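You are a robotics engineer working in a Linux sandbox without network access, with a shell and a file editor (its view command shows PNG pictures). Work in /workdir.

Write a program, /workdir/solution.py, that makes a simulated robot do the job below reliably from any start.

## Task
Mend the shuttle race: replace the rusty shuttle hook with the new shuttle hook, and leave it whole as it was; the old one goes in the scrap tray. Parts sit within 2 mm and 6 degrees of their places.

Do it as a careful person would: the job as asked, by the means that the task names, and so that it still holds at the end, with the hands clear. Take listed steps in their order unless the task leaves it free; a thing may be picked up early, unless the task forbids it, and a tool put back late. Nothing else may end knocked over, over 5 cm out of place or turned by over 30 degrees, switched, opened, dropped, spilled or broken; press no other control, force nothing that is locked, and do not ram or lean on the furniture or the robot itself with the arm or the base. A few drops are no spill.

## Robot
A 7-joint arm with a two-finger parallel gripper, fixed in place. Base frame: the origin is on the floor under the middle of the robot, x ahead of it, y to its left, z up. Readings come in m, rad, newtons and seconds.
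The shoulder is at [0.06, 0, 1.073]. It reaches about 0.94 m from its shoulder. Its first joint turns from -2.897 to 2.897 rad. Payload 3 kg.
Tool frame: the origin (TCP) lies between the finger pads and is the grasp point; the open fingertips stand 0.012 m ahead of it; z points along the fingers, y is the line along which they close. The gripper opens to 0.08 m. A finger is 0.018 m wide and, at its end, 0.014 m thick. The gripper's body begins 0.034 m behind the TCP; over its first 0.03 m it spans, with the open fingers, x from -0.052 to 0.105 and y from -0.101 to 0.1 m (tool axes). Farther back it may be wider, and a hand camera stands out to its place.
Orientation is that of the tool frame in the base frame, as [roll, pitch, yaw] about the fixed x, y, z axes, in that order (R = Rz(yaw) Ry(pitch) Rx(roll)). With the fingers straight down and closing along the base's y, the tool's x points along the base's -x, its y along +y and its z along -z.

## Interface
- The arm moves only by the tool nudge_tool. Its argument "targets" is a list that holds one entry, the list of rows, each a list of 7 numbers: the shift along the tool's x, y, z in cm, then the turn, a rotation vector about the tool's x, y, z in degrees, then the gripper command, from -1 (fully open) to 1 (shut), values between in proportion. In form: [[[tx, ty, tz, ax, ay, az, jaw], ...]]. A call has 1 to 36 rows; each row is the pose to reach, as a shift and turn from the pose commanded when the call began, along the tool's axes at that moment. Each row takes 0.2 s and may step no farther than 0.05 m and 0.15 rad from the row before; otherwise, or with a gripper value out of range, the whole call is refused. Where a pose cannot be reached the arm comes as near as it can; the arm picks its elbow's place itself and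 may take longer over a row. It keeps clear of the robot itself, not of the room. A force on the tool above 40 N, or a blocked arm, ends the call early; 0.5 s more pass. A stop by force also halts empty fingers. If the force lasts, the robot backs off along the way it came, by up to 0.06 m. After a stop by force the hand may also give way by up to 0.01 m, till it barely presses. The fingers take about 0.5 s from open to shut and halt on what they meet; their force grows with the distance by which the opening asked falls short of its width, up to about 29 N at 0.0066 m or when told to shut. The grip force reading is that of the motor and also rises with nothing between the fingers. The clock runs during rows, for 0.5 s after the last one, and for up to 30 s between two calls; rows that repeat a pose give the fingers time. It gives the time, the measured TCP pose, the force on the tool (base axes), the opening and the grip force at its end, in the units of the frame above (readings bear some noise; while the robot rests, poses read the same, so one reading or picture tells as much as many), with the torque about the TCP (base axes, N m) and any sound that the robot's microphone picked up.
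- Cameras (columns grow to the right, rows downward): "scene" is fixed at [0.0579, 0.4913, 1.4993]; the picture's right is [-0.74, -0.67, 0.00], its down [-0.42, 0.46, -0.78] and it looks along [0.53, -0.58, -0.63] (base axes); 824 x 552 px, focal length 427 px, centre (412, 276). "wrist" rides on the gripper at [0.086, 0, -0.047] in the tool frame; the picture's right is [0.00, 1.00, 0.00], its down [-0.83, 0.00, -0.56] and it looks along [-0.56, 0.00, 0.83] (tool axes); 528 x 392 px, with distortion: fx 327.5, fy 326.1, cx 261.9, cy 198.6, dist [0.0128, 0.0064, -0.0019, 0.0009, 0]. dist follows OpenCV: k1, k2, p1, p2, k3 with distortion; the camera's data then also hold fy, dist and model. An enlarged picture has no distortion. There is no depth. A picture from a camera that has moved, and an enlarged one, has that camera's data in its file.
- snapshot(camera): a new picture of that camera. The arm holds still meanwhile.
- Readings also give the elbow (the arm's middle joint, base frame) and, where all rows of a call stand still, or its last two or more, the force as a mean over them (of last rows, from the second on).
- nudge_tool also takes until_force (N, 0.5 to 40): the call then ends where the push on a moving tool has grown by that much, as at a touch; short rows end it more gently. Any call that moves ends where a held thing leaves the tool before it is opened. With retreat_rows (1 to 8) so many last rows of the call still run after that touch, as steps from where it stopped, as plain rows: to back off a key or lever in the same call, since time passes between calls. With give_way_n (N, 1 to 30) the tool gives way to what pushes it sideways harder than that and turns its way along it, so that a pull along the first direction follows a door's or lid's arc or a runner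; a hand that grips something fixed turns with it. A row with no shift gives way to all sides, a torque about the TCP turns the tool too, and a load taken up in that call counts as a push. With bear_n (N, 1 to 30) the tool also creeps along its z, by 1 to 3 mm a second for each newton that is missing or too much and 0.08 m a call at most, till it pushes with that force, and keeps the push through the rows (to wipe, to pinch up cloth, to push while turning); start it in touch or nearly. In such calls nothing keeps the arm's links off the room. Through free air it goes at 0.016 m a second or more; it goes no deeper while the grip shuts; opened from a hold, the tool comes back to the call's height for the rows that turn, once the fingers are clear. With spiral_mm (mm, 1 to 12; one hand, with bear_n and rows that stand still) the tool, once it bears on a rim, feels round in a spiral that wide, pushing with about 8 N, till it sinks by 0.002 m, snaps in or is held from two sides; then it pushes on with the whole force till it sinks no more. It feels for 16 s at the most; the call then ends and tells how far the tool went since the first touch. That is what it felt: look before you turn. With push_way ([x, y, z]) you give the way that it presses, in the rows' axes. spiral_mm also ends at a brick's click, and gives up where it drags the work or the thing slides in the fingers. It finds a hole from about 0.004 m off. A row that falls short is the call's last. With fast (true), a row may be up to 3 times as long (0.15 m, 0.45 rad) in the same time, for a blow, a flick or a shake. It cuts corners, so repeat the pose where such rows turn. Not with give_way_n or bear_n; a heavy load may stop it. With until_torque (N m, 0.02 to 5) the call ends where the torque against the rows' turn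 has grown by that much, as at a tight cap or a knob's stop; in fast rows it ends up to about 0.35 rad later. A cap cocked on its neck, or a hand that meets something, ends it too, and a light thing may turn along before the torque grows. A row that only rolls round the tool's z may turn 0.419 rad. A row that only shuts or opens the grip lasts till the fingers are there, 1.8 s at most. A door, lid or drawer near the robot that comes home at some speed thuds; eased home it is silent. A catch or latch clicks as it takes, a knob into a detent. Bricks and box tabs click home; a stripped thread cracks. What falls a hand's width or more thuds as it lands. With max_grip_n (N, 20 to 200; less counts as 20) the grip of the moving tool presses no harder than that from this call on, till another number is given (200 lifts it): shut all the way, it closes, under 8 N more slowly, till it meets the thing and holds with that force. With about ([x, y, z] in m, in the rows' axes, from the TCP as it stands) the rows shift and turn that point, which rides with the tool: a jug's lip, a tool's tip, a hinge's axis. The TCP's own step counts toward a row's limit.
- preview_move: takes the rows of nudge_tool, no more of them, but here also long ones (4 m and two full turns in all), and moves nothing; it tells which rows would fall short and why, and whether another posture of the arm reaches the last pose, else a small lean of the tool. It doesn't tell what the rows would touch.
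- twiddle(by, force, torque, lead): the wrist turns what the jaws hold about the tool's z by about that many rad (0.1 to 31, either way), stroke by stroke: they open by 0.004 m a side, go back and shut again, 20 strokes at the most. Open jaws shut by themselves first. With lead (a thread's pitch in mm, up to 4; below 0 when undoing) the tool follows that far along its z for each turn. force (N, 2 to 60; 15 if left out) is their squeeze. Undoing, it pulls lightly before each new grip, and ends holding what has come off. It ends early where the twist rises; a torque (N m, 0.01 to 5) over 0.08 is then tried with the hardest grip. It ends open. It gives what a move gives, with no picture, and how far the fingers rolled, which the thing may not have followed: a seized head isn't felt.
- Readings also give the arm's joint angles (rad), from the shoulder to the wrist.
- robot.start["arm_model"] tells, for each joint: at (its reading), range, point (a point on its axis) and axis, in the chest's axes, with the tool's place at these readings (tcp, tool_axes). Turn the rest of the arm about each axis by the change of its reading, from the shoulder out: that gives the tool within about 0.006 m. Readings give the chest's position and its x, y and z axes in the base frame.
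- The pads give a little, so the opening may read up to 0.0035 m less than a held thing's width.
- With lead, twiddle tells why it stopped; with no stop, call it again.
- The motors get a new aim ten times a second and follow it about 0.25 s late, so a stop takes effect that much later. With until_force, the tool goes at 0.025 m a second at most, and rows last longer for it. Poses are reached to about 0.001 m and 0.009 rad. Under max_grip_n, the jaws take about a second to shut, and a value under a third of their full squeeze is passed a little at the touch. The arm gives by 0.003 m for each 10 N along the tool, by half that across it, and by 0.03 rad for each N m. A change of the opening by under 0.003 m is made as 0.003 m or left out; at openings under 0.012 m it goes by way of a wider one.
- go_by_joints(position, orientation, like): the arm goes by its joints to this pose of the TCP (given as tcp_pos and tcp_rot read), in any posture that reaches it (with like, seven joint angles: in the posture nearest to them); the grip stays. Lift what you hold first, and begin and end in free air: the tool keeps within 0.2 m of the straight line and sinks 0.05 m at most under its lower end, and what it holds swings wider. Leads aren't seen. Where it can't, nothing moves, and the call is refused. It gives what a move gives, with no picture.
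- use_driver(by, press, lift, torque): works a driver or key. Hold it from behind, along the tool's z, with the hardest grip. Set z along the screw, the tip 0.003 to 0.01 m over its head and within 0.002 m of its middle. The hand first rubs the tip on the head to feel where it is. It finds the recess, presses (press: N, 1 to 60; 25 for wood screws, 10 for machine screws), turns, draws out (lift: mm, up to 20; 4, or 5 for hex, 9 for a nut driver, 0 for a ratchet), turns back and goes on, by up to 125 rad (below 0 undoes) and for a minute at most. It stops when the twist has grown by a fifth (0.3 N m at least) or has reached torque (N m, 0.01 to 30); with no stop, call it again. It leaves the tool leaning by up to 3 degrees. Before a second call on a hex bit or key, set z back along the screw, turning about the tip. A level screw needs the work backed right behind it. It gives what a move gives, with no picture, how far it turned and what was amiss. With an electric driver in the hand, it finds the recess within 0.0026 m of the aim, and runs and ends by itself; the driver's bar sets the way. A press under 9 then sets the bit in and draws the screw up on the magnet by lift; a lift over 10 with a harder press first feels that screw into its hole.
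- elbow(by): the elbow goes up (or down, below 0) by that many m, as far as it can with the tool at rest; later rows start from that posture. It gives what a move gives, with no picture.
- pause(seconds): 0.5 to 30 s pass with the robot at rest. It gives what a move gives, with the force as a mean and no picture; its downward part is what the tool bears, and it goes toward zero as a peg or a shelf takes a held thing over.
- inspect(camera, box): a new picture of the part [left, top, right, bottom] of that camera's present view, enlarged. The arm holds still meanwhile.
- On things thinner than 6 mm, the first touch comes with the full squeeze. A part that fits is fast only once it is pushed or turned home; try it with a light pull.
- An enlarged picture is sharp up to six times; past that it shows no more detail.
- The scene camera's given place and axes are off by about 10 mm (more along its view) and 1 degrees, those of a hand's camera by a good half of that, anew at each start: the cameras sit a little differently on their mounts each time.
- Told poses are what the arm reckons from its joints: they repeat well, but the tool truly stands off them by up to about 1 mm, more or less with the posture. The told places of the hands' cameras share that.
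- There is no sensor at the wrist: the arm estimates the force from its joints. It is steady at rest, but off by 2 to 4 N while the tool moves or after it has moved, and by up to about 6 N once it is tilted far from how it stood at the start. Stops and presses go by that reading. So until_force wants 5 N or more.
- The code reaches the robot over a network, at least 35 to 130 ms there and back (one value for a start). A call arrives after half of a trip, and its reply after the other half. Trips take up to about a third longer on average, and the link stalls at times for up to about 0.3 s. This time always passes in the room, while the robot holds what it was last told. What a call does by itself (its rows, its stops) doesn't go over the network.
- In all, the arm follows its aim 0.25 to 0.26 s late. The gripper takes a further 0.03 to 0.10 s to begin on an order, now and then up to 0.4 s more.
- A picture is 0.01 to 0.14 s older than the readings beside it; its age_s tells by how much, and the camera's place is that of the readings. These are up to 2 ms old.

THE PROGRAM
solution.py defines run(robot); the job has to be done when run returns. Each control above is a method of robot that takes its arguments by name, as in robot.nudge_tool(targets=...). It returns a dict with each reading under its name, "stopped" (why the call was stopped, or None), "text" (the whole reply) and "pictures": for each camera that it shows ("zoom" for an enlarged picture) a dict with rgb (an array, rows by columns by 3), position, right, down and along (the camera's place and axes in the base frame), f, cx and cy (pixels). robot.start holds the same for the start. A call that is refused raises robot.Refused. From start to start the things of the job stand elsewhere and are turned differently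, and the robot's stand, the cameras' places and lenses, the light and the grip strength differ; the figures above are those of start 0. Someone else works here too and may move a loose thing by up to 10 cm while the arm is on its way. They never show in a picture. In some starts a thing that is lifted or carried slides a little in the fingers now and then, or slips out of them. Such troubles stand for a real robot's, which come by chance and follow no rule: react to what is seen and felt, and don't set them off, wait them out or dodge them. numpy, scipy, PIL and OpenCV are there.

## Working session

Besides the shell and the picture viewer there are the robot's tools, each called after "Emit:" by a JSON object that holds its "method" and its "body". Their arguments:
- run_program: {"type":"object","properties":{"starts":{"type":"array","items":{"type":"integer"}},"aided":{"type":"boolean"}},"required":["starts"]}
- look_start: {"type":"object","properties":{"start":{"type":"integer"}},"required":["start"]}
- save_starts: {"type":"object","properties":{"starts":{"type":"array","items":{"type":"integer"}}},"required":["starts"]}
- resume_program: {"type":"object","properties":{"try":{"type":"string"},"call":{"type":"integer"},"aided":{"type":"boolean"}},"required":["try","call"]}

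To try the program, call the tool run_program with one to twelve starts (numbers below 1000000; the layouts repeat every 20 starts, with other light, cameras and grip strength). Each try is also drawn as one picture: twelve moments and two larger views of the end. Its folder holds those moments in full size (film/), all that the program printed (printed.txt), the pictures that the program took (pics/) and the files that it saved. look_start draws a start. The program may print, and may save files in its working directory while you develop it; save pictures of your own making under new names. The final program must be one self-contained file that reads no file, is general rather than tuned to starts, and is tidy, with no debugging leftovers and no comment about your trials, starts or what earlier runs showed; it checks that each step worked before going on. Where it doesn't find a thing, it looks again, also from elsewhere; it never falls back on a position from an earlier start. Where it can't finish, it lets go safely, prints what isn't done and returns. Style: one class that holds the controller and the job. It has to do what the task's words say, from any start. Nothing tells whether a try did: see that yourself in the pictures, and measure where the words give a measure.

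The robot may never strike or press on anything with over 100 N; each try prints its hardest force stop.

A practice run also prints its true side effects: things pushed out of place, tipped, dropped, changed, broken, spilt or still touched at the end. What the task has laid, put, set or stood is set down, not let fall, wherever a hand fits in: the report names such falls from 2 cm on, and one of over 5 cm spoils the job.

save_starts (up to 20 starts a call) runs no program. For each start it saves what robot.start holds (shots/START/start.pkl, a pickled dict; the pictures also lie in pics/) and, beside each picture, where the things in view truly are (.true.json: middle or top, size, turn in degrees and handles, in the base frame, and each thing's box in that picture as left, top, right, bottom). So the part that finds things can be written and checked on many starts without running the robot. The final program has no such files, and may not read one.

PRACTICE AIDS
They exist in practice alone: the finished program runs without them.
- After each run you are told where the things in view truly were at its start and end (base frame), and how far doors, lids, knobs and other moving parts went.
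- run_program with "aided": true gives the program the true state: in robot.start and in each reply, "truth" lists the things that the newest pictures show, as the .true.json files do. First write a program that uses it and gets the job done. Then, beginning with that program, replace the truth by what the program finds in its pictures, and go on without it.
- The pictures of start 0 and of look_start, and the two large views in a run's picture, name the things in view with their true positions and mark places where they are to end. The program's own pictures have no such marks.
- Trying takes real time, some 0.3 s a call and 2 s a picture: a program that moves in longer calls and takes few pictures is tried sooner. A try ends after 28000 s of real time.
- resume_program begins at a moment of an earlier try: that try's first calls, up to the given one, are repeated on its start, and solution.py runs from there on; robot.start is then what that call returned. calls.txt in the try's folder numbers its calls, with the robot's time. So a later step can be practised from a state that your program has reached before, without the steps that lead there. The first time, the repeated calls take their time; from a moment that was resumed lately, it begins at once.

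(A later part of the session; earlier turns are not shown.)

Emit:
{"method": "run_program", "body": {"starts": [461,464,465,467,471,472,475,477], "aided": true}}

```text
start 461: the program ran to its end; ended at 510 s after 322 calls; force stops 0; side effects: none; picture: runs/097_start461/film.png
truly, at the start (base frame, m): race block middle [0.093, 0.782, 0.804], turned 59.0 degrees; new shuttle hook middle [0.093, 0.669, 0.784], turned 36.0 degrees; race ring middle [0.093, 0.782, 0.816], turned 59.0 degrees; bobbin case middle [0.082, 0.788, 0.823], turned 59.0 degrees; rusty shuttle hook middle [0.089, 0.784, 0.82], turned 59.0 degrees; race scrap top [0.06, 0.583, 0.781], turned 90.0 degrees
truly, at the end (base frame, m): race block middle [0.093, 0.782, 0.804], turned 59.0 degrees; new shuttle hook middle [0.089, 0.784, 0.82], turned 60.0 degrees; race ring middle [0.093, 0.782, 0.816], turned 27.0 degrees; bobbin case middle [0.082, 0.788, 0.823], turned 58.0 degrees; rusty shuttle hook middle [0.054, 0.586, 0.788], turned 58.0 degrees; race scrap top [0.06, 0.583, 0.781], turned 90.0 degrees; scrap tray middle [0.06, 0.583, 0.787], turned 90.0 degrees; thread spool middle [-0.056, 0.616, 0.809], turned -88.0 degrees; thread spool middle [-0.056, 0.664, 0.809], turned -136.0 degrees; thread spool middle [-0.056, 0.712, 0.809], turned 18.0 degrees; thread spool middle [-0.104, 0.616, 0.809], turned -171.0 degrees; thread spool middle [-0.104, 0.568, 0.809], turned -9.0 degrees; thread spool middle [-0.104, 0.664, 0.809], turned -127.0 degrees; spool rack middle [-0.08, 0.64, 0.798], turned -90.0 degrees; thread spool middle [-0.104, 0.712, 0.809], turned 135.0 degrees; tailor's chalk middle [-0.069, 0.83, 0.778], turned -70.0 degrees
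The new hook is in, the race is whole again and the rusty hook lies in the scrap tray.

start 464: the program ran to its end; ended at 1538 s after 310 calls; force stops 0; side effects: none; picture: runs/097_start464/film.png
truly, at the start (base frame, m): race block middle [0.165, 0.789, 0.804], turned 112.0 degrees; new shuttle hook middle [0.219, 0.667, 0.784], turned -26.0 degrees; race ring middle [0.165, 0.789, 0.816], turned 112.0 degrees; bobbin case middle [0.153, 0.785, 0.823], turned 112.0 degrees; rusty shuttle hook middle [0.161, 0.788, 0.82], turned 112.0 degrees; race scrap top [0.11, 0.633, 0.781], turned 90.0 degrees; lid middle [-0.17, 0.615, 0.844], turned -90.0 degrees; small jar middle [-0.17, 0.615, 0.811], turned -90.0 degrees; thread spool middle [-0.054, 0.618, 0.809], turned -9.0 degrees; thread spool middle [-0.054, 0.666, 0.809], turned -171.0 degrees; button middle [-0.18, 0.688, 0.777], turned -40.0 degrees; button middle [-0.144, 0.687, 0.777], turned -87.0 degrees; thread spool middle [-0.006, 0.666, 0.809], turned -88.0 degrees
truly, at the end (base frame, m): race block middle [0.165, 0.789, 0.804], turned 112.0 degrees; new shuttle hook middle [0.219, 0.667, 0.784], turned -26.0 degrees; green bobbin middle [0.253, 0.744, 0.783], turned 112.0 degrees; race ring middle [0.188, 0.616, 0.782], turned 141.0 degrees; bobbin case middle [0.096, 0.724, 0.785], turned 111.0 degrees; rusty shuttle hook middle [0.124, 0.718, 0.783], turned 105.0 degrees; race scrap top [0.11, 0.633, 0.781], turned 90.0 degrees; scrap tray middle [0.11, 0.633, 0.787], turned 90.0 degrees; thread spool middle [-0.006, 0.666, 0.809], turned -88.0 degrees; thread spool middle [-0.006, 0.714, 0.809], turned -136.0 degrees; thread spool middle [-0.006, 0.762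, 0.809], turned 18.0 degrees; thread spool middle [-0.054, 0.618, 0.809], turned -9.0 degrees; thread spool middle [-0.054, 0.666, 0.809], turned -171.0 degrees; thread spool middle [-0.054, 0.714, 0.809], turned -127.0 degrees; spool rack middle [-0.03, 0.69, 0.798], turned -90.0 degrees; thread spool middle [-0.054, 0.762, 0.809], turned 135.0 degrees
Stopped: the fingers met something over the upturned rusty hook. Not done: rusty hook to the tray, new hook to the race, race ring to the race, bobbin to the race, bobbin case to the race

start 465: the program ran to its end; ended at 957 s after 494 calls; force stops 0; side effects: none; picture: runs/097_start465/film.png
truly, at the start (base frame, m): race block middle [0.105, 0.801, 0.804], turned 96.0 degrees; new shuttle hook middle [0.064, 0.67, 0.784], turned 61.0 degrees; race ring middle [0.105, 0.801, 0.816], turned 96.0 degrees; bobbin case middle [0.092, 0.8, 0.823], turned 96.0 degrees; rusty shuttle hook middle [0.101, 0.801, 0.82], turned 96.0 degrees; race scrap top [0.101, 0.567, 0.781], turned -170.0 degrees; lid middle [-0.22, 0.565, 0.844], turned -90.0 degrees; small jar middle [-0.22, 0.565, 0.811], turned -90.0 degrees; thread spool middle [-0.104, 0.568, 0.809], turned -9.0 degrees; thread spool middle [-0.104, 0.616, 0.809], turned -171.0 degrees; thread spool middle [-0.056, 0.616, 0.809], turned -88.0 degrees; thread spool middle [-0.104, 0.664, 0.809], turned -127.0 degrees; button middle [-0.194, 0.637, 0.777], turned -87.0 degrees; button middle [-0.23, 0.638, 0.777], turned -40.0 degrees; thread spool middle [-0.056, 0.664, 0.809], turned -136.0 degrees; spool rack middle [-0.08, 0.64, 0.798], turned -90.0 degrees
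truly, at the end (base frame, m): race block middle [0.105, 0.801, 0.804], turned 96.0 degrees; new shuttle hook middle [0.101, 0.801, 0.82], turned 96.0 degrees; race ring middle [0.105, 0.801, 0.816], turned 81.0 degrees; bobbin case middle [0.092, 0.8, 0.823], turned 95.0 degrees; rusty shuttle hook middle [0.106, 0.575, 0.788], turned 86.0 degrees; race scrap top [0.101, 0.567, 0.781], turned -170.0 degrees; scrap tray middle [0.101, 0.567, 0.787], turned -170.0 degrees; thread spool middle [-0.056, 0.616, 0.809], turned -88.0 degrees; thread spool middle [-0.056, 0.664, 0.809], turned -136.0 degrees; thread spool middle [-0.056, 0.712, 0.809], turned 18.0 degrees; thread spool middle [-0.104, 0.568, 0.809], turned -9.0 degrees; thread spool middle [-0.104, 0.616, 0.809], turned -171.0 degrees; thread spool middle [-0.104, 0.664, 0.809], turned -127.0 degrees; spool rack middle [-0.08, 0.64, 0.798], turned -90.0 degrees; thread spool middle [-0.104, 0.712, 0.809], turned 135.0 degrees; lid middle [-0.22, 0.565, 0.844], turned -90.0 degrees
The new hook is in, the race is whole again and the rusty hook lies in the scrap tray.

start 467: the program ran to its end; ended at 335 s after 153 calls; force stops 0; side effects: none; picture: runs/097_start467/film.png
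truly, at the start (base frame, m): race block middle [0.192, 0.776, 0.804], turned 86.0 degrees; new shuttle hook middle [0.281, 0.676, 0.784], turned -54.0 degrees; race ring middle [0.192, 0.776, 0.816], turned 86.0 degrees; bobbin case middle [0.179, 0.777, 0.823], turned 86.0 degrees; rusty shuttle hook middle [0.188, 0.776, 0.82], turned 86.0 degrees; race scrap top [0.177, 0.651, 0.781], turned 158.0 degrees; lid middle [-0.12, 0.615, 0.844], turned -90.0 degrees; small jar middle [-0.12, 0.615, 0.811], turned -90.0 degrees; thread spool middle [-0.004, 0.618, 0.809], turned -9.0 degrees; thread spool middle [-0.004, 0.666, 0.809], turned -171.0 degrees; button middle [-0.13, 0.688, 0.777], turned -40.0 degrees; button middle [-0.094, 0.687, 0.777], turned -87.0 degrees; thread spool middle [0.044, 0.666, 0.809], turned -88.0 degrees; thread spool middle [-0.004, 0.714, 0.809], turned -127.0 degrees; button middle [-0.092, 0.721, 0.777], turned -76.0 degrees; button middle [-0.132, 0.725, 0.777], turned -67.0 degrees
truly, at the end (base frame, m): race block middle [0.192, 0.776, 0.804], turned 86.0 degrees; new shuttle hook middle [0.284, 0.608, 0.784], turned -42.0 degrees; green bobbin middle [0.251, 0.606, 0.783], turned -98.0 degrees; race ring middle [0.192, 0.776, 0.817], turned 86.0 degrees; bobbin case middle [0.269, 0.746, 0.785], turned 72.0 degrees; rusty shuttle hook middle [0.187, 0.775, 0.82], turned 85.0 degrees; race scrap top [0.177, 0.651, 0.781], turned 158.0 degrees; scrap tray middle [0.177, 0.651, 0.787], turned 158.0 degrees; thread spool middle [0.044, 0.666, 0.809], turned -88.0 degrees; thread spool middle [0.044, 0.714, 0.809], turned -136.0 degrees; thread spool middle [-0.004, 0.618, 0.809], turned -9.0 degrees; thread spool middle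 [-0.004, 0.666, 0.809], turned -171.0 degrees; thread spool middle [0.044, 0.762, 0.809], turned 18.0 degrees; thread spool middle [-0.004, 0.714, 0.809], turned -127.0 degrees; spool rack middle [0.02, 0.69, 0.798], turned -90.0 degrees; thread spool middle [-0.004, 0.762, 0.809], turned 135.0 degrees
Stopped: there is no room on the mat for the race ring. Not done: race ring to the mat, rusty hook to the tray, new hook to the race, race ring to the race, bobbin to the race, bobbin case to the race

start 471: the program ran to its end; ended at 488 s after 308 calls; force stops 0; side effects: none; picture: runs/097_start471/film.png
truly, at the start (base frame, m): race block middle [0.118, 0.701, 0.804], turned 93.0 degrees; new shuttle hook middle [0.253, 0.655, 0.784], turned -87.0 degrees; race ring middle [0.118, 0.701, 0.816], turned 93.0 degrees; bobbin case middle [0.106, 0.7, 0.823], turned 93.0 degrees; rusty shuttle hook middle [0.114, 0.7, 0.82], turned 93.0 degrees; race scrap top [0.151, 0.547, 0.781], turned -30.0 degrees; scrap tray middle [0.151, 0.547, 0.787], turned -30.0 degrees; thread spool middle [-0.006, 0.566, 0.809], turned -88.0 degrees; thread spool middle [-0.054, 0.518, 0.809], turned -9.0 degrees; thread spool middle [-0.054, 0.566, 0.809], turned -171.0 degrees; thread spool middle [-0.006, 0.614, 0.809], turned -136.0 degrees; spool rack middle [-0.03, 0.59, 0.798], turned -90.0 degrees; thread spool middle [-0.054, 0.614, 0.809], turned -127.0 degrees; lid middle [-0.17, 0.515, 0.844], turned -90.0 degrees; thread spool middle [-0.006, 0.662, 0.809], turned 18.0 degrees
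truly, at the end (base frame, m): race block middle [0.118, 0.701, 0.804], turned 93.0 degrees; new shuttle hook middle [0.114, 0.7, 0.82], turned 94.0 degrees; race ring middle [0.118, 0.701, 0.816], turned 56.0 degrees; bobbin case middle [0.106, 0.7, 0.823], turned 93.0 degrees; rusty shuttle hook middle [0.143, 0.544, 0.788], turned 93.0 degrees; race scrap top [0.151, 0.547, 0.781], turned -31.0 degrees; scrap tray middle [0.151, 0.547, 0.787], turned -31.0 degrees; thread spool middle [-0.006, 0.566, 0.809], turned -88.0 degrees; thread spool middle [-0.006, 0.614, 0.809], turned -136.0 degrees; thread spool middle [-0.006, 0.662, 0.809], turned 18.0 degrees; thread spool middle [-0.054, 0.518, 0.809], turned -9.0 degrees; thread spool middle [-0.054, 0.566, 0.809], turned -171.0 degrees; thread spool middle [-0.054, 0.614, 0.809], turned -127.0 degrees; spool rack middle [-0.03, 0.59, 0.798], turned -90.0 degrees; thread spool middle [-0.054, 0.662, 0.809], turned 135.0 degrees; lid middle [-0.17, 0.515, 0.844], turned -90.0 degrees
The new hook is in, the race is whole again and the rusty hook lies in the scrap tray.

start 472: the program ran to its end; ended at 675 s after 351 calls; force stops 0; side effects: none; picture: runs/097_start472/film.png
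truly, at the start (base frame, m): race block middle [0.199, 0.78, 0.804], turned 82.0 degrees; new shuttle hook middle [0.212, 0.616, 0.784], turned 93.0 degrees; race ring middle [0.199, 0.78, 0.816], turned 82.0 degrees; bobbin case middle [0.187, 0.782, 0.823], turned 82.0 degrees; rusty shuttle hook middle [0.195, 0.78, 0.82], turned 82.0 degrees; race scrap top [0.09, 0.653, 0.781], turned -80.0 degrees; thread spool middle [-0.054, 0.568, 0.809], turned -9.0 degrees; lid middle [-0.17, 0.565, 0.844], turned -90.0 degrees; thread spool middle [-0.006, 0.616, 0.809], turned -88.0 degrees; thread spool middle [-0.054, 0.616, 0.809], turned -171.0 degrees; small jar middle [-0.17, 0.565, 0.811], turned -90.0 degrees; thread spool middle [-0.006, 0.664, 0.809], turned -136.0 degrees; thread spool middle [-0.054, 0.664, 0.809], turned -127.0 degrees; spool rack middle [-0.03, 0.64, 0.798], turned -90.0 degrees; scrap tray middle [0.09, 0.653, 0.787], turned -80.0 degrees; thread spool middle [-0.006, 0.712, 0.809], turned 18.0 degrees
truly, at the end (base frame, m): race block middle [0.199, 0.78, 0.804], turned 82.0 degrees; new shuttle hook middle [0.195, 0.78, 0.82], turned 82.0 degrees; race ring middle [0.199, 0.78, 0.816], turned 45.0 degrees; bobbin case middle [0.187, 0.781, 0.823], turned 83.0 degrees; rusty shuttle hook middle [0.101, 0.67, 0.788], turned 90.0 degrees; race scrap top [0.09, 0.653, 0.781], turned -80.0 degrees; scrap tray middle [0.09, 0.653, 0.787], turned -80.0 degrees; thread spool middle [-0.006, 0.616, 0.809], turned -88.0 degrees; thread spool middle [-0.006, 0.664, 0.809], turned -136.0 degrees; thread spool middle [-0.054, 0.568, 0.809], turned -9.0 degrees; thread spool middle [-0.054, 0.616, 0.809], turned -171.0 degrees; thread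 spool middle [-0.006, 0.712, 0.809], turned 18.0 degrees; thread spool middle [-0.054, 0.664, 0.809], turned -127.0 degrees; spool rack middle [-0.03, 0.64, 0.798], turned -90.0 degrees; thread spool middle [-0.054, 0.712, 0.809], turned 135.0 degrees; lid middle [-0.17, 0.565, 0.844], turned -90.0 degrees
The new hook is in, the race is whole again and the rusty hook lies in the scrap tray.

start 475: the program ran to its end; ended at 4853 s after 645 calls; force stops 0; side effects: none; picture: runs/097_start475/film.png
truly, at the start (base frame, m): race block middle [0.843, -0.1, 0.804], turned -2.0 degrees; new shuttle hook middle [0.718, -0.108, 0.784], turned -41.0 degrees; race ring middle [0.843, -0.1, 0.816], turned -2.0 degrees; bobbin case middle [0.843, -0.087, 0.823], turned -2.0 degrees; race scrap top [0.683, -0.01, 0.781], turned 0.0 degrees; thread spool middle [0.668, 0.154, 0.809], turned -99.0 degrees; scrap tray middle [0.683, -0.01, 0.787], turned 0.0 degrees; thread spool middle [0.716, 0.106, 0.809], turned -178.0 degrees; lid middle [0.665, 0.27, 0.844], turned -180.0 degrees; thread spool middle [0.716, 0.154, 0.809], turned 99.0 degrees
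truly, at the end (base frame, m): race block middle [0.843, -0.1, 0.804], turned -2.0 degrees; new shuttle hook middle [0.718, -0.108, 0.784], turned -41.0 degrees; green bobbin middle [0.815, -0.049, 0.787], turned -1.0 degrees; race ring middle [0.665, -0.133, 0.782], turned -2.0 degrees; bobbin case middle [0.809, -0.011, 0.785], turned -1.0 degrees; rusty shuttle hook middle [0.734, -0.013, 0.794], turned -84.0 degrees; race scrap top [0.679, -0.01, 0.781], turned -1.0 degrees; scrap tray middle [0.679, -0.01, 0.787], turned -1.0 degrees; thread spool middle [0.716, 0.106, 0.809], turned -178.0 degrees; thread spool middle [0.764, 0.106, 0.809], turned 134.0 degrees; thread spool middle [0.812, 0.106, 0.809], turned -72.0 degrees; thread spool middle [0.668, 0.154, 0.809], turned -99.0 degrees; thread spool middle [0.716, 0.154, 0.809], turned 99.0 degrees; thread spool middle [0.764, 0.154, 0.809], turned 143.0 degrees; spool rack middle [0.74, 0.13, 0.798], turned 180.0 degrees; thread spool middle [0.812, 0.154, 0.809], turned 45.0 degrees
Stopped: the upturned rusty hook was not found. Not done: rusty hook to the tray, new hook to the race, race ring to the race, bobbin to the race, bobbin case to the race

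start 477: the program ran to its end; ended at 690 s after 355 calls; force stops 0; side effects: none; picture: runs/097_start477/film.png
truly, at the start (base frame, m): race block middle [0.082, 0.78, 0.804], turned 43.0 degrees; new shuttle hook middle [0.112, 0.657, 0.784], turned -113.0 degrees; race ring middle [0.082, 0.78, 0.816], turned 43.0 degrees; bobbin case middle [0.074, 0.789, 0.823], turned 43.0 degrees; rusty shuttle hook middle [0.079, 0.783, 0.82], turned 43.0 degrees; race scrap top [0.01, 0.583, 0.781], turned 90.0 degrees; scrap tray middle [0.01, 0.583, 0.787], turned 90.0 degrees
truly, at the end (base frame, m): race block middle [0.082, 0.78, 0.804], turned 43.0 degrees; new shuttle hook middle [0.079, 0.784, 0.82], turned 44.0 degrees; race ring middle [0.082, 0.78, 0.816], turned 41.0 degrees; bobbin case middle [0.074, 0.789, 0.823], turned 43.0 degrees; rusty shuttle hook middle [0.005, 0.584, 0.788], turned 78.0 degrees; race scrap top [0.01, 0.583, 0.781], turned 90.0 degrees; scrap tray middle [0.01, 0.583, 0.787], turned 90.0 degrees; thread spool middle [-0.106, 0.616, 0.809], turned -88.0 degrees; thread spool middle [-0.106, 0.664, 0.809], turned -136.0 degrees; thread spool middle [-0.106, 0.712, 0.809], turned 18.0 degrees; thread spool middle [-0.154, 0.568, 0.809], turned -9.0 degrees; thread spool middle [-0.154, 0.616, 0.809], turned -171.0 degrees; thread spool middle [-0.154, 0.664, 0.809], turned -127.0 degrees; spool rack middle [-0.13, 0.64, 0.798], turned -90.0 degrees; thread spool middle [-0.154, 0.712, 0.809], turned 135.0 degrees; lid middle [-0.27, 0.565, 0.844], turned -90.0 degrees
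The new hook is in, the race is whole again and the rusty hook lies in the scrap tray.
```

```bash
cd /workdir; ls; ls dev | head -100; wc -l src/*; diff -r src dev/src_093 | wc -l
```

```text
dev
pics
runs
shots
solution.py
src
start0
a.png
b.png
c1.py
c2.py
cal17.pkl
cal17b.pkl
cal5002.pkl
cov.py
cov_src.pkl
cov_src_093.pkl
drop.py
e0.py
e1.py
e10.py
e11.py
e12.py
e13.py
e14.py
e15.py
e16.py
e17.py
e18.py
e19.py
e2.py
e20.py
e21.py
e22.py
e23.py
e24.py
e25.py
e26.py
e27.py
e28.py
e29.py
e3.py
e30.py
e4.py
e5.py
e6.py
e7.py
e8.py
e9.py
ed.py
ex.py
g1.py
g2.py
g3.py
g4.py
g5.py
g6.py
g7.py
g8.py
g9.py
geo.py
lib0.py
m.png
m1.py
m2.py
m3.py
m4.py
m5.py
mk.sh
mont.py
ol.py
ov.py
ov0.jpg
ov1.jpg
ov2.jpg
ov3.jpg
ov4.jpg
par3.pkl
par7.pkl
q.py
res.py
rows.pkl
show.py
solution_093.py
src_039
src_045
src_056
src_059
src_060
src_069
src_085
src_091
src_093
src_096
stress.py
stress2.py
sum.py
t1.py
t10.py
t11.py
t12.py
t13.py
t14.py
t15.py
t16.py
t17.py
t2.py
   77 src/a_head.py
  122 src/b_shapes.py
  172 src/c_vision.py
   38 src/d_map.py
  319 src/e_arm.py
  408 src/f_find.py
  313 src/g_job.py
 1449 total
140
```

```bash
cd /workdir; cat src/a_head.py src/b_shapes.py
```

```text
"""Mend the shuttle race: strip it, scrap the rusty hook, fit the new one and rebuild it.

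Lengths are in mm and angles in degrees. A pose is a 4 x 4 matrix. A part's own frame has
its origin on the part's axis, at its underside. An outline is an array of edge points,
each row a position and the direction of the edge there.
"""
from itertools import cycle, product
from types import SimpleNamespace

import cv2
import numpy as np
from numpy.linalg import inv, norm
from scipy.spatial import KDTree
from scipy.spatial.transform import Rotation


def moved(start, change):
    """A pose shifted by change[:3] and turned about its origin by the vector change[3:]."""
    result = start.copy()
    result[:3, 3] += change[:3]
    result[:3, :3] = cv2.Rodrigues(np.radians(np.array(change[3:], float)))[0] @ start[:3, :3]
    return result


def level(x, y, z, yaw=0.0):
    """An upright pose."""
    return moved(np.eye(4), [x, y, z, 0, 0, yaw])


def yaw_of(pose):
    return np.degrees(np.arctan2(pose[1, 0], pose[0, 0]))


def tilt_of(pose):
    return np.degrees(np.arccos(min(1.0, abs(pose[2, 2]))))


def wrap(angle):
    return (angle + 180) % 360 - 180


def carried(pose, points):
    """Where points that are given in a pose's own frame lie."""
    return points[..., :3] @ pose[:3, :3].T + pose[:3, 3]


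def polar(radius, angle, z):
    return radius * np.cos(np.radians(angle)), radius * np.sin(np.radians(angle)), z


def arc(radius, z, first=0, last=360, at=(0, 0), pitch=1.5):
    """The outline of a level arc, with a point every pitch."""
    count = max(8, int(radius * np.radians(last - first) / pitch))
    t = np.radians(first + (last - first) * (np.arange(count) + 0.5) / count)
    return np.column_stack([at[0] + radius * np.cos(t), at[1] + radius * np.sin(t), z + 0 * t,
                            -np.sin(t), np.cos(t), 0 * t])


def line(a, b, pitch=1.0):
    """The outline of a straight edge, with a point every pitch."""
    span = np.subtract(b, a, dtype=float)
    count = max(2, int(norm(span) / pitch))
    t = (np.arange(count)[:, None] + 0.5) / count
    return np.hstack([a + t * span, np.tile(span / norm(span), (count, 1))])


def placed(pose, outline):
    """An outline that is given in a pose's own frame, as it lies."""
    return np.hstack([carried(pose, outline), outline[:, 3:] @ pose[:3, :3].T])


def mirrored(*pieces):
    """Outline pieces together with their mirror images across x = 0."""
    half = np.vstack(pieces)
    return np.vstack([half, half * [-1, 1, 1, -1, 1, 1]])


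# The shapes of the things. The block is a plate with two lugs, two posts and the cup of the race.
PLATE = mirrored(line((54.7, -40, 23.5), (54.7, 40, 23.5), 4), line((28, 41.7, 23.5), (52, 41.7, 23.5), 4),
                 line((0, -41.7, 23.5), (52, -41.7, 23.5), 4))
BLOCK = np.vstack([PLATE, mirrored(
    line((44.3, -7, 26.6), (44.3, 7, 26.6)), line((33, 7.85, 26.6), (43, 7.85, 26.6)),
    line((33, -7.85, 26.6), (43, -7.85, 26.6)), arc(3.9, 28.3, at=(37, 0), pitch=1), arc(0.9, 55.3, at=(7, 33.4)))])
PLATE_BULK = np.array(list(product(np.linspace(-55, 55, 12), np.linspace(-42.5, 42.5, 10), (8, 16, 24))))
POSTS = mirrored(line((7, 33.4, 24), (7, 33.4, 57), 3))
CUP = arc(21.7, 41)
RING = np.vstack([arc(28, 10, pitch=3), arc(28.8, 9, pitch=3), arc(17.35, 10)])
BOBBIN = np.vstack([arc(10.2, 12, pitch=1), arc(2.9, 12, pitch=0.7)])
CASE = np.vstack([arc(11.2, 15.1, 112, 428), arc(12.25, 14, 112, 428), mirrored(
    line((3.95, 11.5, 14.7), (2.85, 35, 14.7)), line((0, 37.2, 14.7), (1.5, 37.2, 14.7)),
    line((9, -2, 15.9), (9, 2, 15.9)), line((0, 2.6, 15.9), (8, 2.6, 15.9)), line((0, -2.6, 15.9), (8, -2.6, 15.9)))])
HOOK = np.vstack([arc(20.8, 5, -10, 183), arc(16.55, 5, -10, 171, pitch=3), arc(12.35, 2.8, 142, 348, pitch=1),
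                  line(polar(16.55, -12, 5), polar(20.8, -12, 5), 0.5),
                  line(polar(16.55, 172, 5), polar(20.9, 193, 5), 0.7),
                  line(polar(12.35, -6.4, 2.8), polar(16.5, -11.6, 2.8), 0.7),
                  line(polar(12.35, 134, 2.8), polar(16.5, 139, 2.8), 0.7), arc(1.1, 15)])
# Upside down, the hook rests on its pin and its rim. The side by which each part is righted lies toward -y.
ON_PIN = moved(np.diag([-1.0, 1, -1, 1]), [0, 0, 14.3, -26.4, -5.5, 0])
HOOK_BELOW = placed(ON_PIN, HOOK[HOOK[:, 2] < 6] * [1, 1, 0, 1, 1, 1])
RING_BELOW = np.vstack([arc(28.8, 10, pitch=3), arc(26.7, 10, pitch=3), arc(17.35, 3)])
CASE_BELOW = np.vstack([arc(12.25, 15.9), arc(11, 15.9), mirrored(
    line((3.5, -21, 2.6), (2.85, -35, 2.6)), line((0, -37.2, 2.6), (1.5, -37.2, 2.6)))])
ON_SIDE = moved(np.eye(4), [0, 6, 10.2, 90, 0, 0])
BOBBIN_SIDE = np.vstack([*(placed(ON_SIDE, arc(10.2, z, 20, 160, pitch=1)) for z in (0, 1.2, 10.8, 12)),
                         mirrored(line((8.6, -3.5, 10.5), (8.6, 3.5, 10.5), 0.4))])
TRAY = mirrored(line((42.5, -30, 19), (42.5, 30, 19), 3), line((0, 37.5, 19), (35, 37.5, 19), 3),
                line((0, -37.5, 19), (35, -37.5, 19), 3), line((39.5, -30, 19), (39.5, 30, 19), 3),
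                line((0, 34.5, 19), (35, 34.5, 19), 3), line((0, -34.5, 19), (35, -34.5, 19), 3))
TRAY_CORNERS = np.array(list(product((-42.5, -38, 38, 42.5), (-37.5, -33, 33, 37.5), [19])))

# The robot: the camera's nominal pose on the hand, a finger pad's front face, the hand's bulk and the camera mast.
MOUNT = np.eye(4)
MOUNT[:3, :3] = Rotation.from_euler('xyz', [-34.2, 0, 90], degrees=True).as_matrix()
MOUNT[:3, 3] = 85.6, -0.2, -47.3
PAD = np.vstack([line((9.4, -4.4, 0), (9.4, 7.6, 0), 0.5), line((2, -6, 0), (7, -6, 0)),
                 line((2, 9.35, 0), (12, 9.35, 0))])
PAD_FACE = np.array([[0, 0, 1, 9], [1, 0, 0, 0], [0, 1, 0, 0], [0, 0, 0, 1.0]])
FINGERS_DOWN = np.diag([1.0, -1, -1, 1])
SHOULDER = np.array([60, 0, 1073.0])
HAND_BOXES = np.array([[[-22, -101, -60], [22, 101, -34]], [[-32, -102, -110], [32, 102, -55]],
                       [[-52, -17, -110], [-22, 17, -37]], [[22, -16, -100], [105, 16, -34]],
                       [[-60, -60, -260], [60, 60, -110]]], float)
MAST = np.array([-160, 172.0])
# The way over the mast: bearing, reach and height from the shoulder, lean of the hand, joint angles.
OVER_MAST = ((175, 520, 150, 0, (1.85, -0.4, 1.0, 1.9, 0.35, 1.4, 0.3)),
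             (160, 340, 740, 80, (2.8, -0.5, 0, 1.2, 0, 1, 0)),
             (80, 340, 740, 80, (1.4, -0.5, 0, 1.2, 0, 1, 0)),
             (80, 520, 60, 0, (1.4, 0, 0, 2, 0, 1.1, 0)))

BENCH_HEIGHT = 780.0  # A first guess; the survey measures it.
CARRY_HEIGHT = 62.0  # A part's underside clears the posts.
TRAY_FLOOR = 4.0
PLATE_TOP, PLATE_HALF = 24.0, (55.0, 42.5)
HIGHEST_REST = 56.0  # Nothing that a part can fall on stands higher.
TIPPED = 4.0  # A part that tilts by more leans on something.
STEEPEST_GRASP = 53.0
# The leans and shifts of the fingers that are open to a part that is tipped, hemmed in or far off.
AWKWARD_HOLDS = [(lean, shift) for lean in range(-52, 53, 4) for shift in (0, -3, 3, -6, 6)
                 if not lean or lean * shift <= 0 and abs(shift) < 6]
HOOK_AIM = -0.7  # The hook has more play toward the driver than toward the wall of the race.
# Places from which the mat is looked over: ahead of its middle and to the side, as seen from the shoulder.
VIEWPOINTS = ((-95, 0), (-135, -30), (-135, 30), (-45, 0), (-185, 0), (-10, -60), (-160, 70), (-10, 60), (-160, -70))

# seat: height in the race; rim: height at which the part lands when it misses the seat;
# grip: height of the TCP on the part; width and gape: finger opening on it and before taking it;
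# turns: hand headings, from the part's -y, that meet a flat and miss the horn; foot: its lower edge;
# press: for a snap fit, the finger opening and the height on the part at which it is pushed home;
# patch: where its colour shows; tilts: how it may lean after a fall;
# rolls: for a part that lies upside down or on its side, the hand's poses to right it.
PARTS = {
    'bobbin case': SimpleNamespace(
        outline=CASE, foot=arc(12.25, 0.5), patch=None, round=False,
        seat=38, rim=51, grip=19, width=23.8, gape=40, press=(8, 15.9),
        turns=(12, -12, 36, -36, 168, -168, 144, -144), tilts=range(-30, 31, 15), rolls=[]),
    'bobbin': SimpleNamespace(
        outline=BOBBIN, foot=arc(10.2, 0.5), patch=np.vstack([arc(9.3, z) for z in (1.5, 5, 8)]), round=True,
        seat=38, rim=51, grip=19, width=19.2, gape=36, press=None,
        turns=range(-162, 180, 36), tilts=range(-75, 76, 15), rolls=[]),
    'race ring': SimpleNamespace(
        outline=RING, foot=arc(28.8, 0.3, pitch=3), patch=arc(23, 10), round=True,
        seat=34, rim=41, grip=13.5, width=56.8, gape=74, press=(38, 10),
        turns=range(-170, 180, 20), tilts=range(-60, 61, 10), rolls=[]),
    'new hook': SimpleNamespace(
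        outline=HOOK, foot=np.vstack([arc(12.35, 0.3, 150, 340), arc(20.8, 0.3, -10, 183)]), patch=arc(8, 2.8),
        round=False, seat=36, rim=41, grip=19, width=3.6, gape=18, press=None,
        turns=range(-180, 180, 10), tilts=range(-45, 46, 15), rolls=[]),
}


def add_upturned(name, rolls, **changes):
    """Enter the shape that a part has upside down. Each roll is a shift toward -y, a height and a lean."""
    poses = [level(0, -shift, height, -90) @ moved(FINGERS_DOWN, [0, 0, 0, 0, -lean, 0])
             for shift, height, lean in rolls]
    PARTS['upturned ' + name] = SimpleNamespace(**dict(vars(PARTS[name]), rolls=poses, **changes))


def faces(name):
    """The names of a part's shapes, whichever way up it lies."""
    return [other for other in PARTS if other.removeprefix('upturned ') == name.removeprefix('upturned ')]


add_upturned('bobbin case', [(4, 20, -26), (-10, 21, 52), (0, 19, -26), (-7, 14, 44)],
             outline=CASE_BELOW, turns=range(-180, 180, 12))
add_upturned('bobbin', [(0, 16, -24), (-5, 17, 56)],
             outline=BOBBIN_SIDE, foot=arc(0.1, 0), patch=placed(ON_SIDE, arc(8.6, 6, 0, 180)), round=False,
             grip=16, turns=(0, 180), tilts=())
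add_upturned('race ring', [(5, 15.2, -24), (-10, 34, 64), (0, 35, -34), (-6, 14, 44)],
             outline=RING_BELOW, patch=arc(22, 3), tilts=())
add_upturned('new hook', [(3, 20, -26), (-9, 25, 56), (0, 26, -29), (-5, 14, 44)],
             outline=HOOK_BELOW, foot=placed(ON_PIN, arc(20.8, 5, -10, 183)), patch=placed(ON_PIN, arc(8, 0)),
             width=41, gape=56, turns=(0, 12, -12, 180, 168, -168))
PARTS['rusty hook'], PARTS['upturned rusty hook'] = PARTS['new hook'], PARTS['upturned new hook']
AXES = {'upturned bobbin': ON_SIDE[:3, 2], 'upturned new hook': -ON_PIN[:3, 2], 'upturned rusty hook': -ON_PIN[:3, 2]}
THINGS = dict(PARTS, block=SimpleNamespace(outline=BLOCK, patch=None, round=False),
              tray=SimpleNamespace(outline=TRAY, patch=TRAY, round=False))
STEPS = [('bobbin case', 'mat'), ('bobbin', 'mat'), ('race ring', 'mat'), ('rusty hook', 'tray'),
         ('new hook', 'race'), ('race ring', 'race'), ('bobbin', 'race'), ('bobbin case', 'race')]
```

```bash
cd /workdir; cat src/g_job.py
```

```text
    # The job

    def approach(self, name, place):
        """Stand over a part as it will be gripped and measure it; gives the name of its shape, and the grasp."""
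        self.travel(self.over(self.plan_grasp(name, place)))
        for _ in range(2):
            name = self.measure(name)
            grasp = self.plan_grasp(name, place)
            change = self.stance(self.over(grasp)) - self.stance(self.tool)
            if self.place_of(name) == place or max(norm(change[:3]), norm(change[3:])) < 12:
                break
            self.travel(self.over(grasp))
        return name, grasp

    def close_on(self, name, grasp):
        """Come down to a grasp by feel and shut the fingers gently."""
        self.fingers(PARTS[name].gape)
        tight = self.clearance(grasp, self.obstacles(name, self.above_race(name)), self.opening) < 5
        if not self.move(level(0, 0, 16) @ grasp, 15, feel=tight) or not self.move(grasp, 4, feel=True):
            if self.tool[2, 3] > grasp[2, 3] + 2.5:
                raise RuntimeError(f'the fingers met something over the {name}')
        self.fingers(0, max_grip_n=20)

    def shift_block(self, pose):
        """Take the block by the open race, as one takes the ring, and set it down at a pose nearby."""
        name, ring = 'race ring', PARTS['race ring']
        points, heading = self.obstacles(name, True), self.stance(self.tool)[3]
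        grip = max((self.grip_on(ring, turn - 90) for turn in ring.turns),
                   key=lambda grip: self.fitness(self.seat(name) @ grip, name, points)
                   - abs(self.stance(self.seat(name) @ grip)[3] - heading) / 150)
        self.travel(self.over(self.seat(name) @ grip))
        self.measure_block(self.look(self.seat(name), 45))
        self.close_on(name, self.seat(name) @ grip)
        goal = pose @ inv(self.at['block']) @ self.tool
        if self.opening > ring.width / 2 and self.rise(10, 1.5, max_grip_n=200):
            self.move(level(0, 0, 5) @ goal, 3)
            self.lower(self.tool[2, 3] - goal[2, 3] + 4)
            self.set_block(pose)
        self.fingers(ring.gape)
        self.move(self.over(self.tool), 10)
        self.measure_block(self.look(self.seat(name), 45))

    def pick(self, name, grasp):
        """Take a part, see how it sits in the fingers and lift it clear."""
        part = PARTS[name]
        self.close_on(name, grasp)
        if abs(self.opening - part.width) > 2.5:
            self.fingers(part.gape)
            raise RuntimeError(f'the fingers missed the {name}')
        view = self.look(self.at[name] @ level(0, 0, 8), 32)
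        self.held, self.grip, self.snapped = name, inv(self.tool) @ self.at[name], False
        self.grip[1, 3] = 0
        self.measure_hold(view, lifted=False)
        if not self.pull_free():
            self.let_go()
            raise RuntimeError(f'the {name} does not come off')
        if name in self.seated:
            self.seated.remove(name)
        if not self.rise(max(self.table + CARRY_HEIGHT + self.depth(self.tool) - self.tool[2, 3], 2), 6):
            raise RuntimeError(f'the {name} did not lift off')

    def pull_free(self):
        """Lift the held part a little, and put it back if the block comes with it. Tells whether it is free."""
        unloaded = self.force[2]
        for _ in range(3):
            self.rise(8.5, 1.5, max_grip_n=200)
            if unloaded - self.force[2] < 9:
                return True
            self.rise(-8.5, 3)
        return False

    def hover(self, pose):
        """Carry the held part over a pose; gives a view of both."""
        self.travel(self.at_height(pose, self.table + CARRY_HEIGHT) @ inv(self.grip))
        middle = (pose[:3, 3] + (self.tool @ self.grip)[:3, 3] + [0, 0, 10]) / 2
        view = self.look(level(*middle), 25 + 0.6 * (self.table + CARRY_HEIGHT - pose[2, 3]))
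        self.measure_hold(view)
        return view

    def let_go(self):
        name, self.held = self.held, None
        self.at[name] = self.tool @ self.grip
        self.fingers(PARTS[name].gape)
        self.move(self.over(self.tool), 10)

    def set_down(self, pose, slack=3.0):
        """Lower the held part to a pose on a flat support and let go, unless it stops more than slack short of it."""
        name, goal = self.held, pose @ inv(self.grip)
        if self.move(level(0, 0, 35) @ goal, 15) and self.move(level(0, 0, 4) @ goal, 5, feel=True):
            self.lower(self.tool[2, 3] - goal[2, 3] + 0.5)
        if self.tool[2, 3] > goal[2, 3] + slack:
            return False
        self.let_go()
        self.at[name] = self.upright(self.at[name], pose[2, 3] - self.table)
        return True

    def park(self):
        """Set the held part down on the mat, at a spot that is seen to be bare."""
        name, free, slack = self.held, self.free.copy(), 3.0
        for _ in range(8):
            pose = self.plan_parking(name, free.copy())
            view = self.hover(pose)
            area = np.vstack([PARTS[name].outline * [share, share, 0, 1, 1, 1] for share in (0.4, 0.8, 1.1)])
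            area = area[self.unhidden(view, pose, area, self.screens())]
            pixels = self.pixels(view, self.to_camera(view, pose), area)
            if not len(area) or self.is_green(self.sample(view, pixels[None])).mean() > 0.95:
                if self.set_down(pose, slack):
                    return
                slack += 10
            cell = np.rint((inv(self.mat) @ pose)[:2, 3] / 2).astype(int) + len(free) // 2
            cv2.circle(free, cell.tolist(), 10, 0, -1)
        raise RuntimeError(f'no bare spot was found for the {name}')

    def turn_over(self):
        """Right the held part on a roomy spot, by quarter turns from a hand that leans back to one that leans ahead."""
        name, part = self.held, PARTS[self.held]
        self.park()
        rolls = [self.at[name] @ hand for hand in part.rolls]
        self.travel(self.over(rolls[0]))
        self.move(level(0, 0, 16) @ rolls[0], 15)
        for take, leave in zip(rolls[::2], rolls[1::2]):
            self.move(take, 4, feel=True)
            self.fingers(0, max_grip_n=20)
            if self.opening < part.width - 3:
                break
            self.rise(15, 3)
            self.move(level(0, 0, 15) @ leave)
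            self.lower(19)
            self.fingers(part.width + 5)
        self.fingers(part.gape)
        self.move(self.over(self.tool), 10)
        self.note(faces(name)[0], self.at[name])

    def scrap(self):
        """Set the held part down in the middle of the scrap tray."""
        name = self.held
        for _ in range(3):
            middle, yaw = self.at['tray'][:2, 3], yaw_of(self.tool @ self.grip)
            points = self.obstacles(name)
            poses = {turn: level(*middle, self.table + TRAY_FLOOR, yaw + turn) for turn in range(-180, 180, 10)}
            pose = poses[max(poses, key=lambda turn: self.fitness(poses[turn] @ inv(self.grip), name, points)
                             - abs(turn) / 40)]
            self.hover(pose)
            self.at['tray'], match = self.spot(self.look(), 'tray', self.at['tray'], 25, 15)
            if match < 0.4:
                raise RuntimeError('the scrap tray is not where it was')
            if norm(self.at['tray'][:2, 3] - middle) < 6 and self.set_down(pose, 6):
                return
        raise RuntimeError(f'the {name} does not go into the scrap tray')

    def line_up(self, pose):
        """Bring the held part to a pose as exactly as the arm allows."""
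        self.move(pose @ inv(self.grip), 5, feel=True)
        for _ in range(3):
            if not self.measure_hold(self.look(pose @ level(0, 0, 8), 32)):
                raise RuntimeError(f'the {self.held} has shifted in the fingers')
            error = (pose - self.tool @ self.grip)[:3, 3] * [1, 1, 0]
            if norm(error) < 0.45:
                return
            self.nudge([level(*0.7 * error @ self.tool[:3, :3])])

    def off_seat(self):
        """How far the held part is from its seat, in the block's axes."""
        return (inv(self.seat(self.held)) @ self.tool @ self.grip)[:3, 3]

    def insert(self):
        """Set the held part into the race; after a miss it is measured anew and aimed a little to one side."""
        name, part = self.held, PARTS[self.held]
        for x, y in ((0, 0), (0, 0), (0.4, -0.4), (-0.4, 0.4), (0.4, 0.4), (-0.4, -0.4)):
            self.measure_block(self.hover(self.seat(name)))
            if not self.fits_race(name, self.grip):
                return self.park()
            mouth = self.at['block'] @ level(0, HOOK_AIM if name == 'new hook' else 0, part.rim + 3)
            if name == 'bobbin case':
                mouth[:2, 3] = self.at['bobbin'][:2, 3]
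            self.line_up(mouth @ level(x, y, 0))
            self.lower(self.off_seat()[2] + 1)
            if self.off_seat()[2] > 2.5 and part.press:
                self.nudge([np.eye(4)] * 2, bear_n=9, spiral_mm=3)
            if self.off_seat()[2] < 2.5:
                return self.settle()
            if not self.pull_free():
                self.let_go()
                raise RuntimeError(f'the {name} has jammed')
        raise RuntimeError(f'the {name} does not go into the race')

    def settle(self):
        """Let go of a part that has gone in; the case first draws the bobbin to the middle."""
        name = self.held
        if name == 'bobbin case' and norm(self.off_seat()[:2]) > 0.8 and not self.snapped:
            self.rise(2.5, 1.5)
            self.line_up(level(0, 0, 3.5) @ self.seat(name))
            self.lower(4.5)
        self.let_go()
        self.at[name] = self.seat(name)
        self.seated.append(name)

    def press_home(self, name):
        """Push a snap fit home with both fingertips. Tells whether the part now holds as it should."""
        if not PARTS[name].press:
            return True
        opening, top = PARTS[name].press
        for _ in range(2):
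            if not self.snapped:
                self.fingers(opening)
                self.move(level(*self.at[name][:3, 3] + [0, 0, top + 17], yaw_of(self.tool)) @ FINGERS_DOWN, 10)
                self.lower(5)
                self.nudge([np.eye(4)] * 8, bear_n=30, give_way_n=3)
                self.rise(30, 6)
        return self.snapped

    def deliver(self, place):
        """Take the held part to a place; one that is held unfit for the race is first set down to be taken anew."""
        if place == 'tray':
            self.scrap()
        elif place == 'race' and PARTS[self.held].rolls:
            self.turn_over()
        elif place == 'race' and self.fits_race(self.held, self.grip):
            self.insert()
        else:
            self.park()

    def recover(self, name):
        """After a setback: get clear, set down what is held, and look over the whole mat again.

        Tells whether the step is done after all, with the rusty hook in the scrap tray.
        """
        if self.held:
            self.park()
        self.move(self.over(self.tool), 10)
        self.fingers(80)
        views = []
        for thing in ('block', 'tray'):
            self.find_loose(views, thing)
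        if 'rusty' in name and any(map(self.shows_scrap, views)):
            self.note(name, self.at['tray'] @ level(0, 0, TRAY_FLOOR))
            self.lost = None
            return True
        if name not in self.seated:
            misled = self.lost is not None
            self.lost = self.lost if misled else self.at[name]
            self.find_loose(views, name, patience=0 if misled else 2)
        return False

    def bring(self, name, place):
        """Bring a part to its place, and see that it lies there. A block that was set aside for it is set back."""
        trouble, home, self.failed_turns = None, None, []
        for _ in range(16):
            try:
                if trouble and self.recover(self.lying(name)):
                    return
                trouble = None
                name, grasp = self.approach(self.lying(name), place)
                if self.place_of(name) == place and (place != 'race' or self.press_home(name)):
                    if home is None or not self.block_may_go(home):
                        return
                    aside, home = home, None
                else:
                    aside = self.plan_way_out(name, grasp)
                    home = self.at['block'] if home is None and aside is not None else home
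                if aside is None:
                    self.pick(name, grasp)
                    self.deliver(place)
                else:
                    self.shift_block(aside)
            except self.troubles as setback:
                trouble = setback
                self.failed_turns.append(self.turn)
                print(f'Setback: {setback}.')
        raise RuntimeError(trouble or f'the {name} does not come to rest in its place')

    def withdraw(self):
        """Set down whatever is still held and take the hand away."""
        if self.held:
            try:
                self.park()
            except self.troubles:
                if self.held:
                    self.lower(min(self.tool[2, 3] - self.table, 140), 4)
                    self.let_go()
        if self.mat is not None:
            self.move(self.at_height(self.tool, max(self.tool[2, 3], self.table + 100)), 10)
            self.travel(self.overlook(self.mat[:2, 3], -135))

    def prepare(self):
        """Survey the bench; each new attempt looks from other places."""
        for _ in range(3):
            try:
                return self.survey()
            except self.troubles as setback:
                print(f'Setback: {setback}.')
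        raise RuntimeError('the bench was not made out')

    def mend(self):
        """Do the steps in their order, and tell what is left if one can't be done."""
        left = list(STEPS)
        try:
            self.prepare()
            while left:
                self.bring(*left[0])
                left.pop(0)
            print('The new hook is in, the race is whole again and the rusty hook lies in the scrap tray.')
        except self.troubles as trouble:
            print(f'Stopped: {trouble}. Not done:', ', '.join(f'{name} to the {place}' for name, place in left))
        try:
            self.withdraw()
        except self.troubles as trouble:
            print(f'The hand could not withdraw: {trouble}.')


def run(robot):
    ShuttleRace(robot).mend()
```

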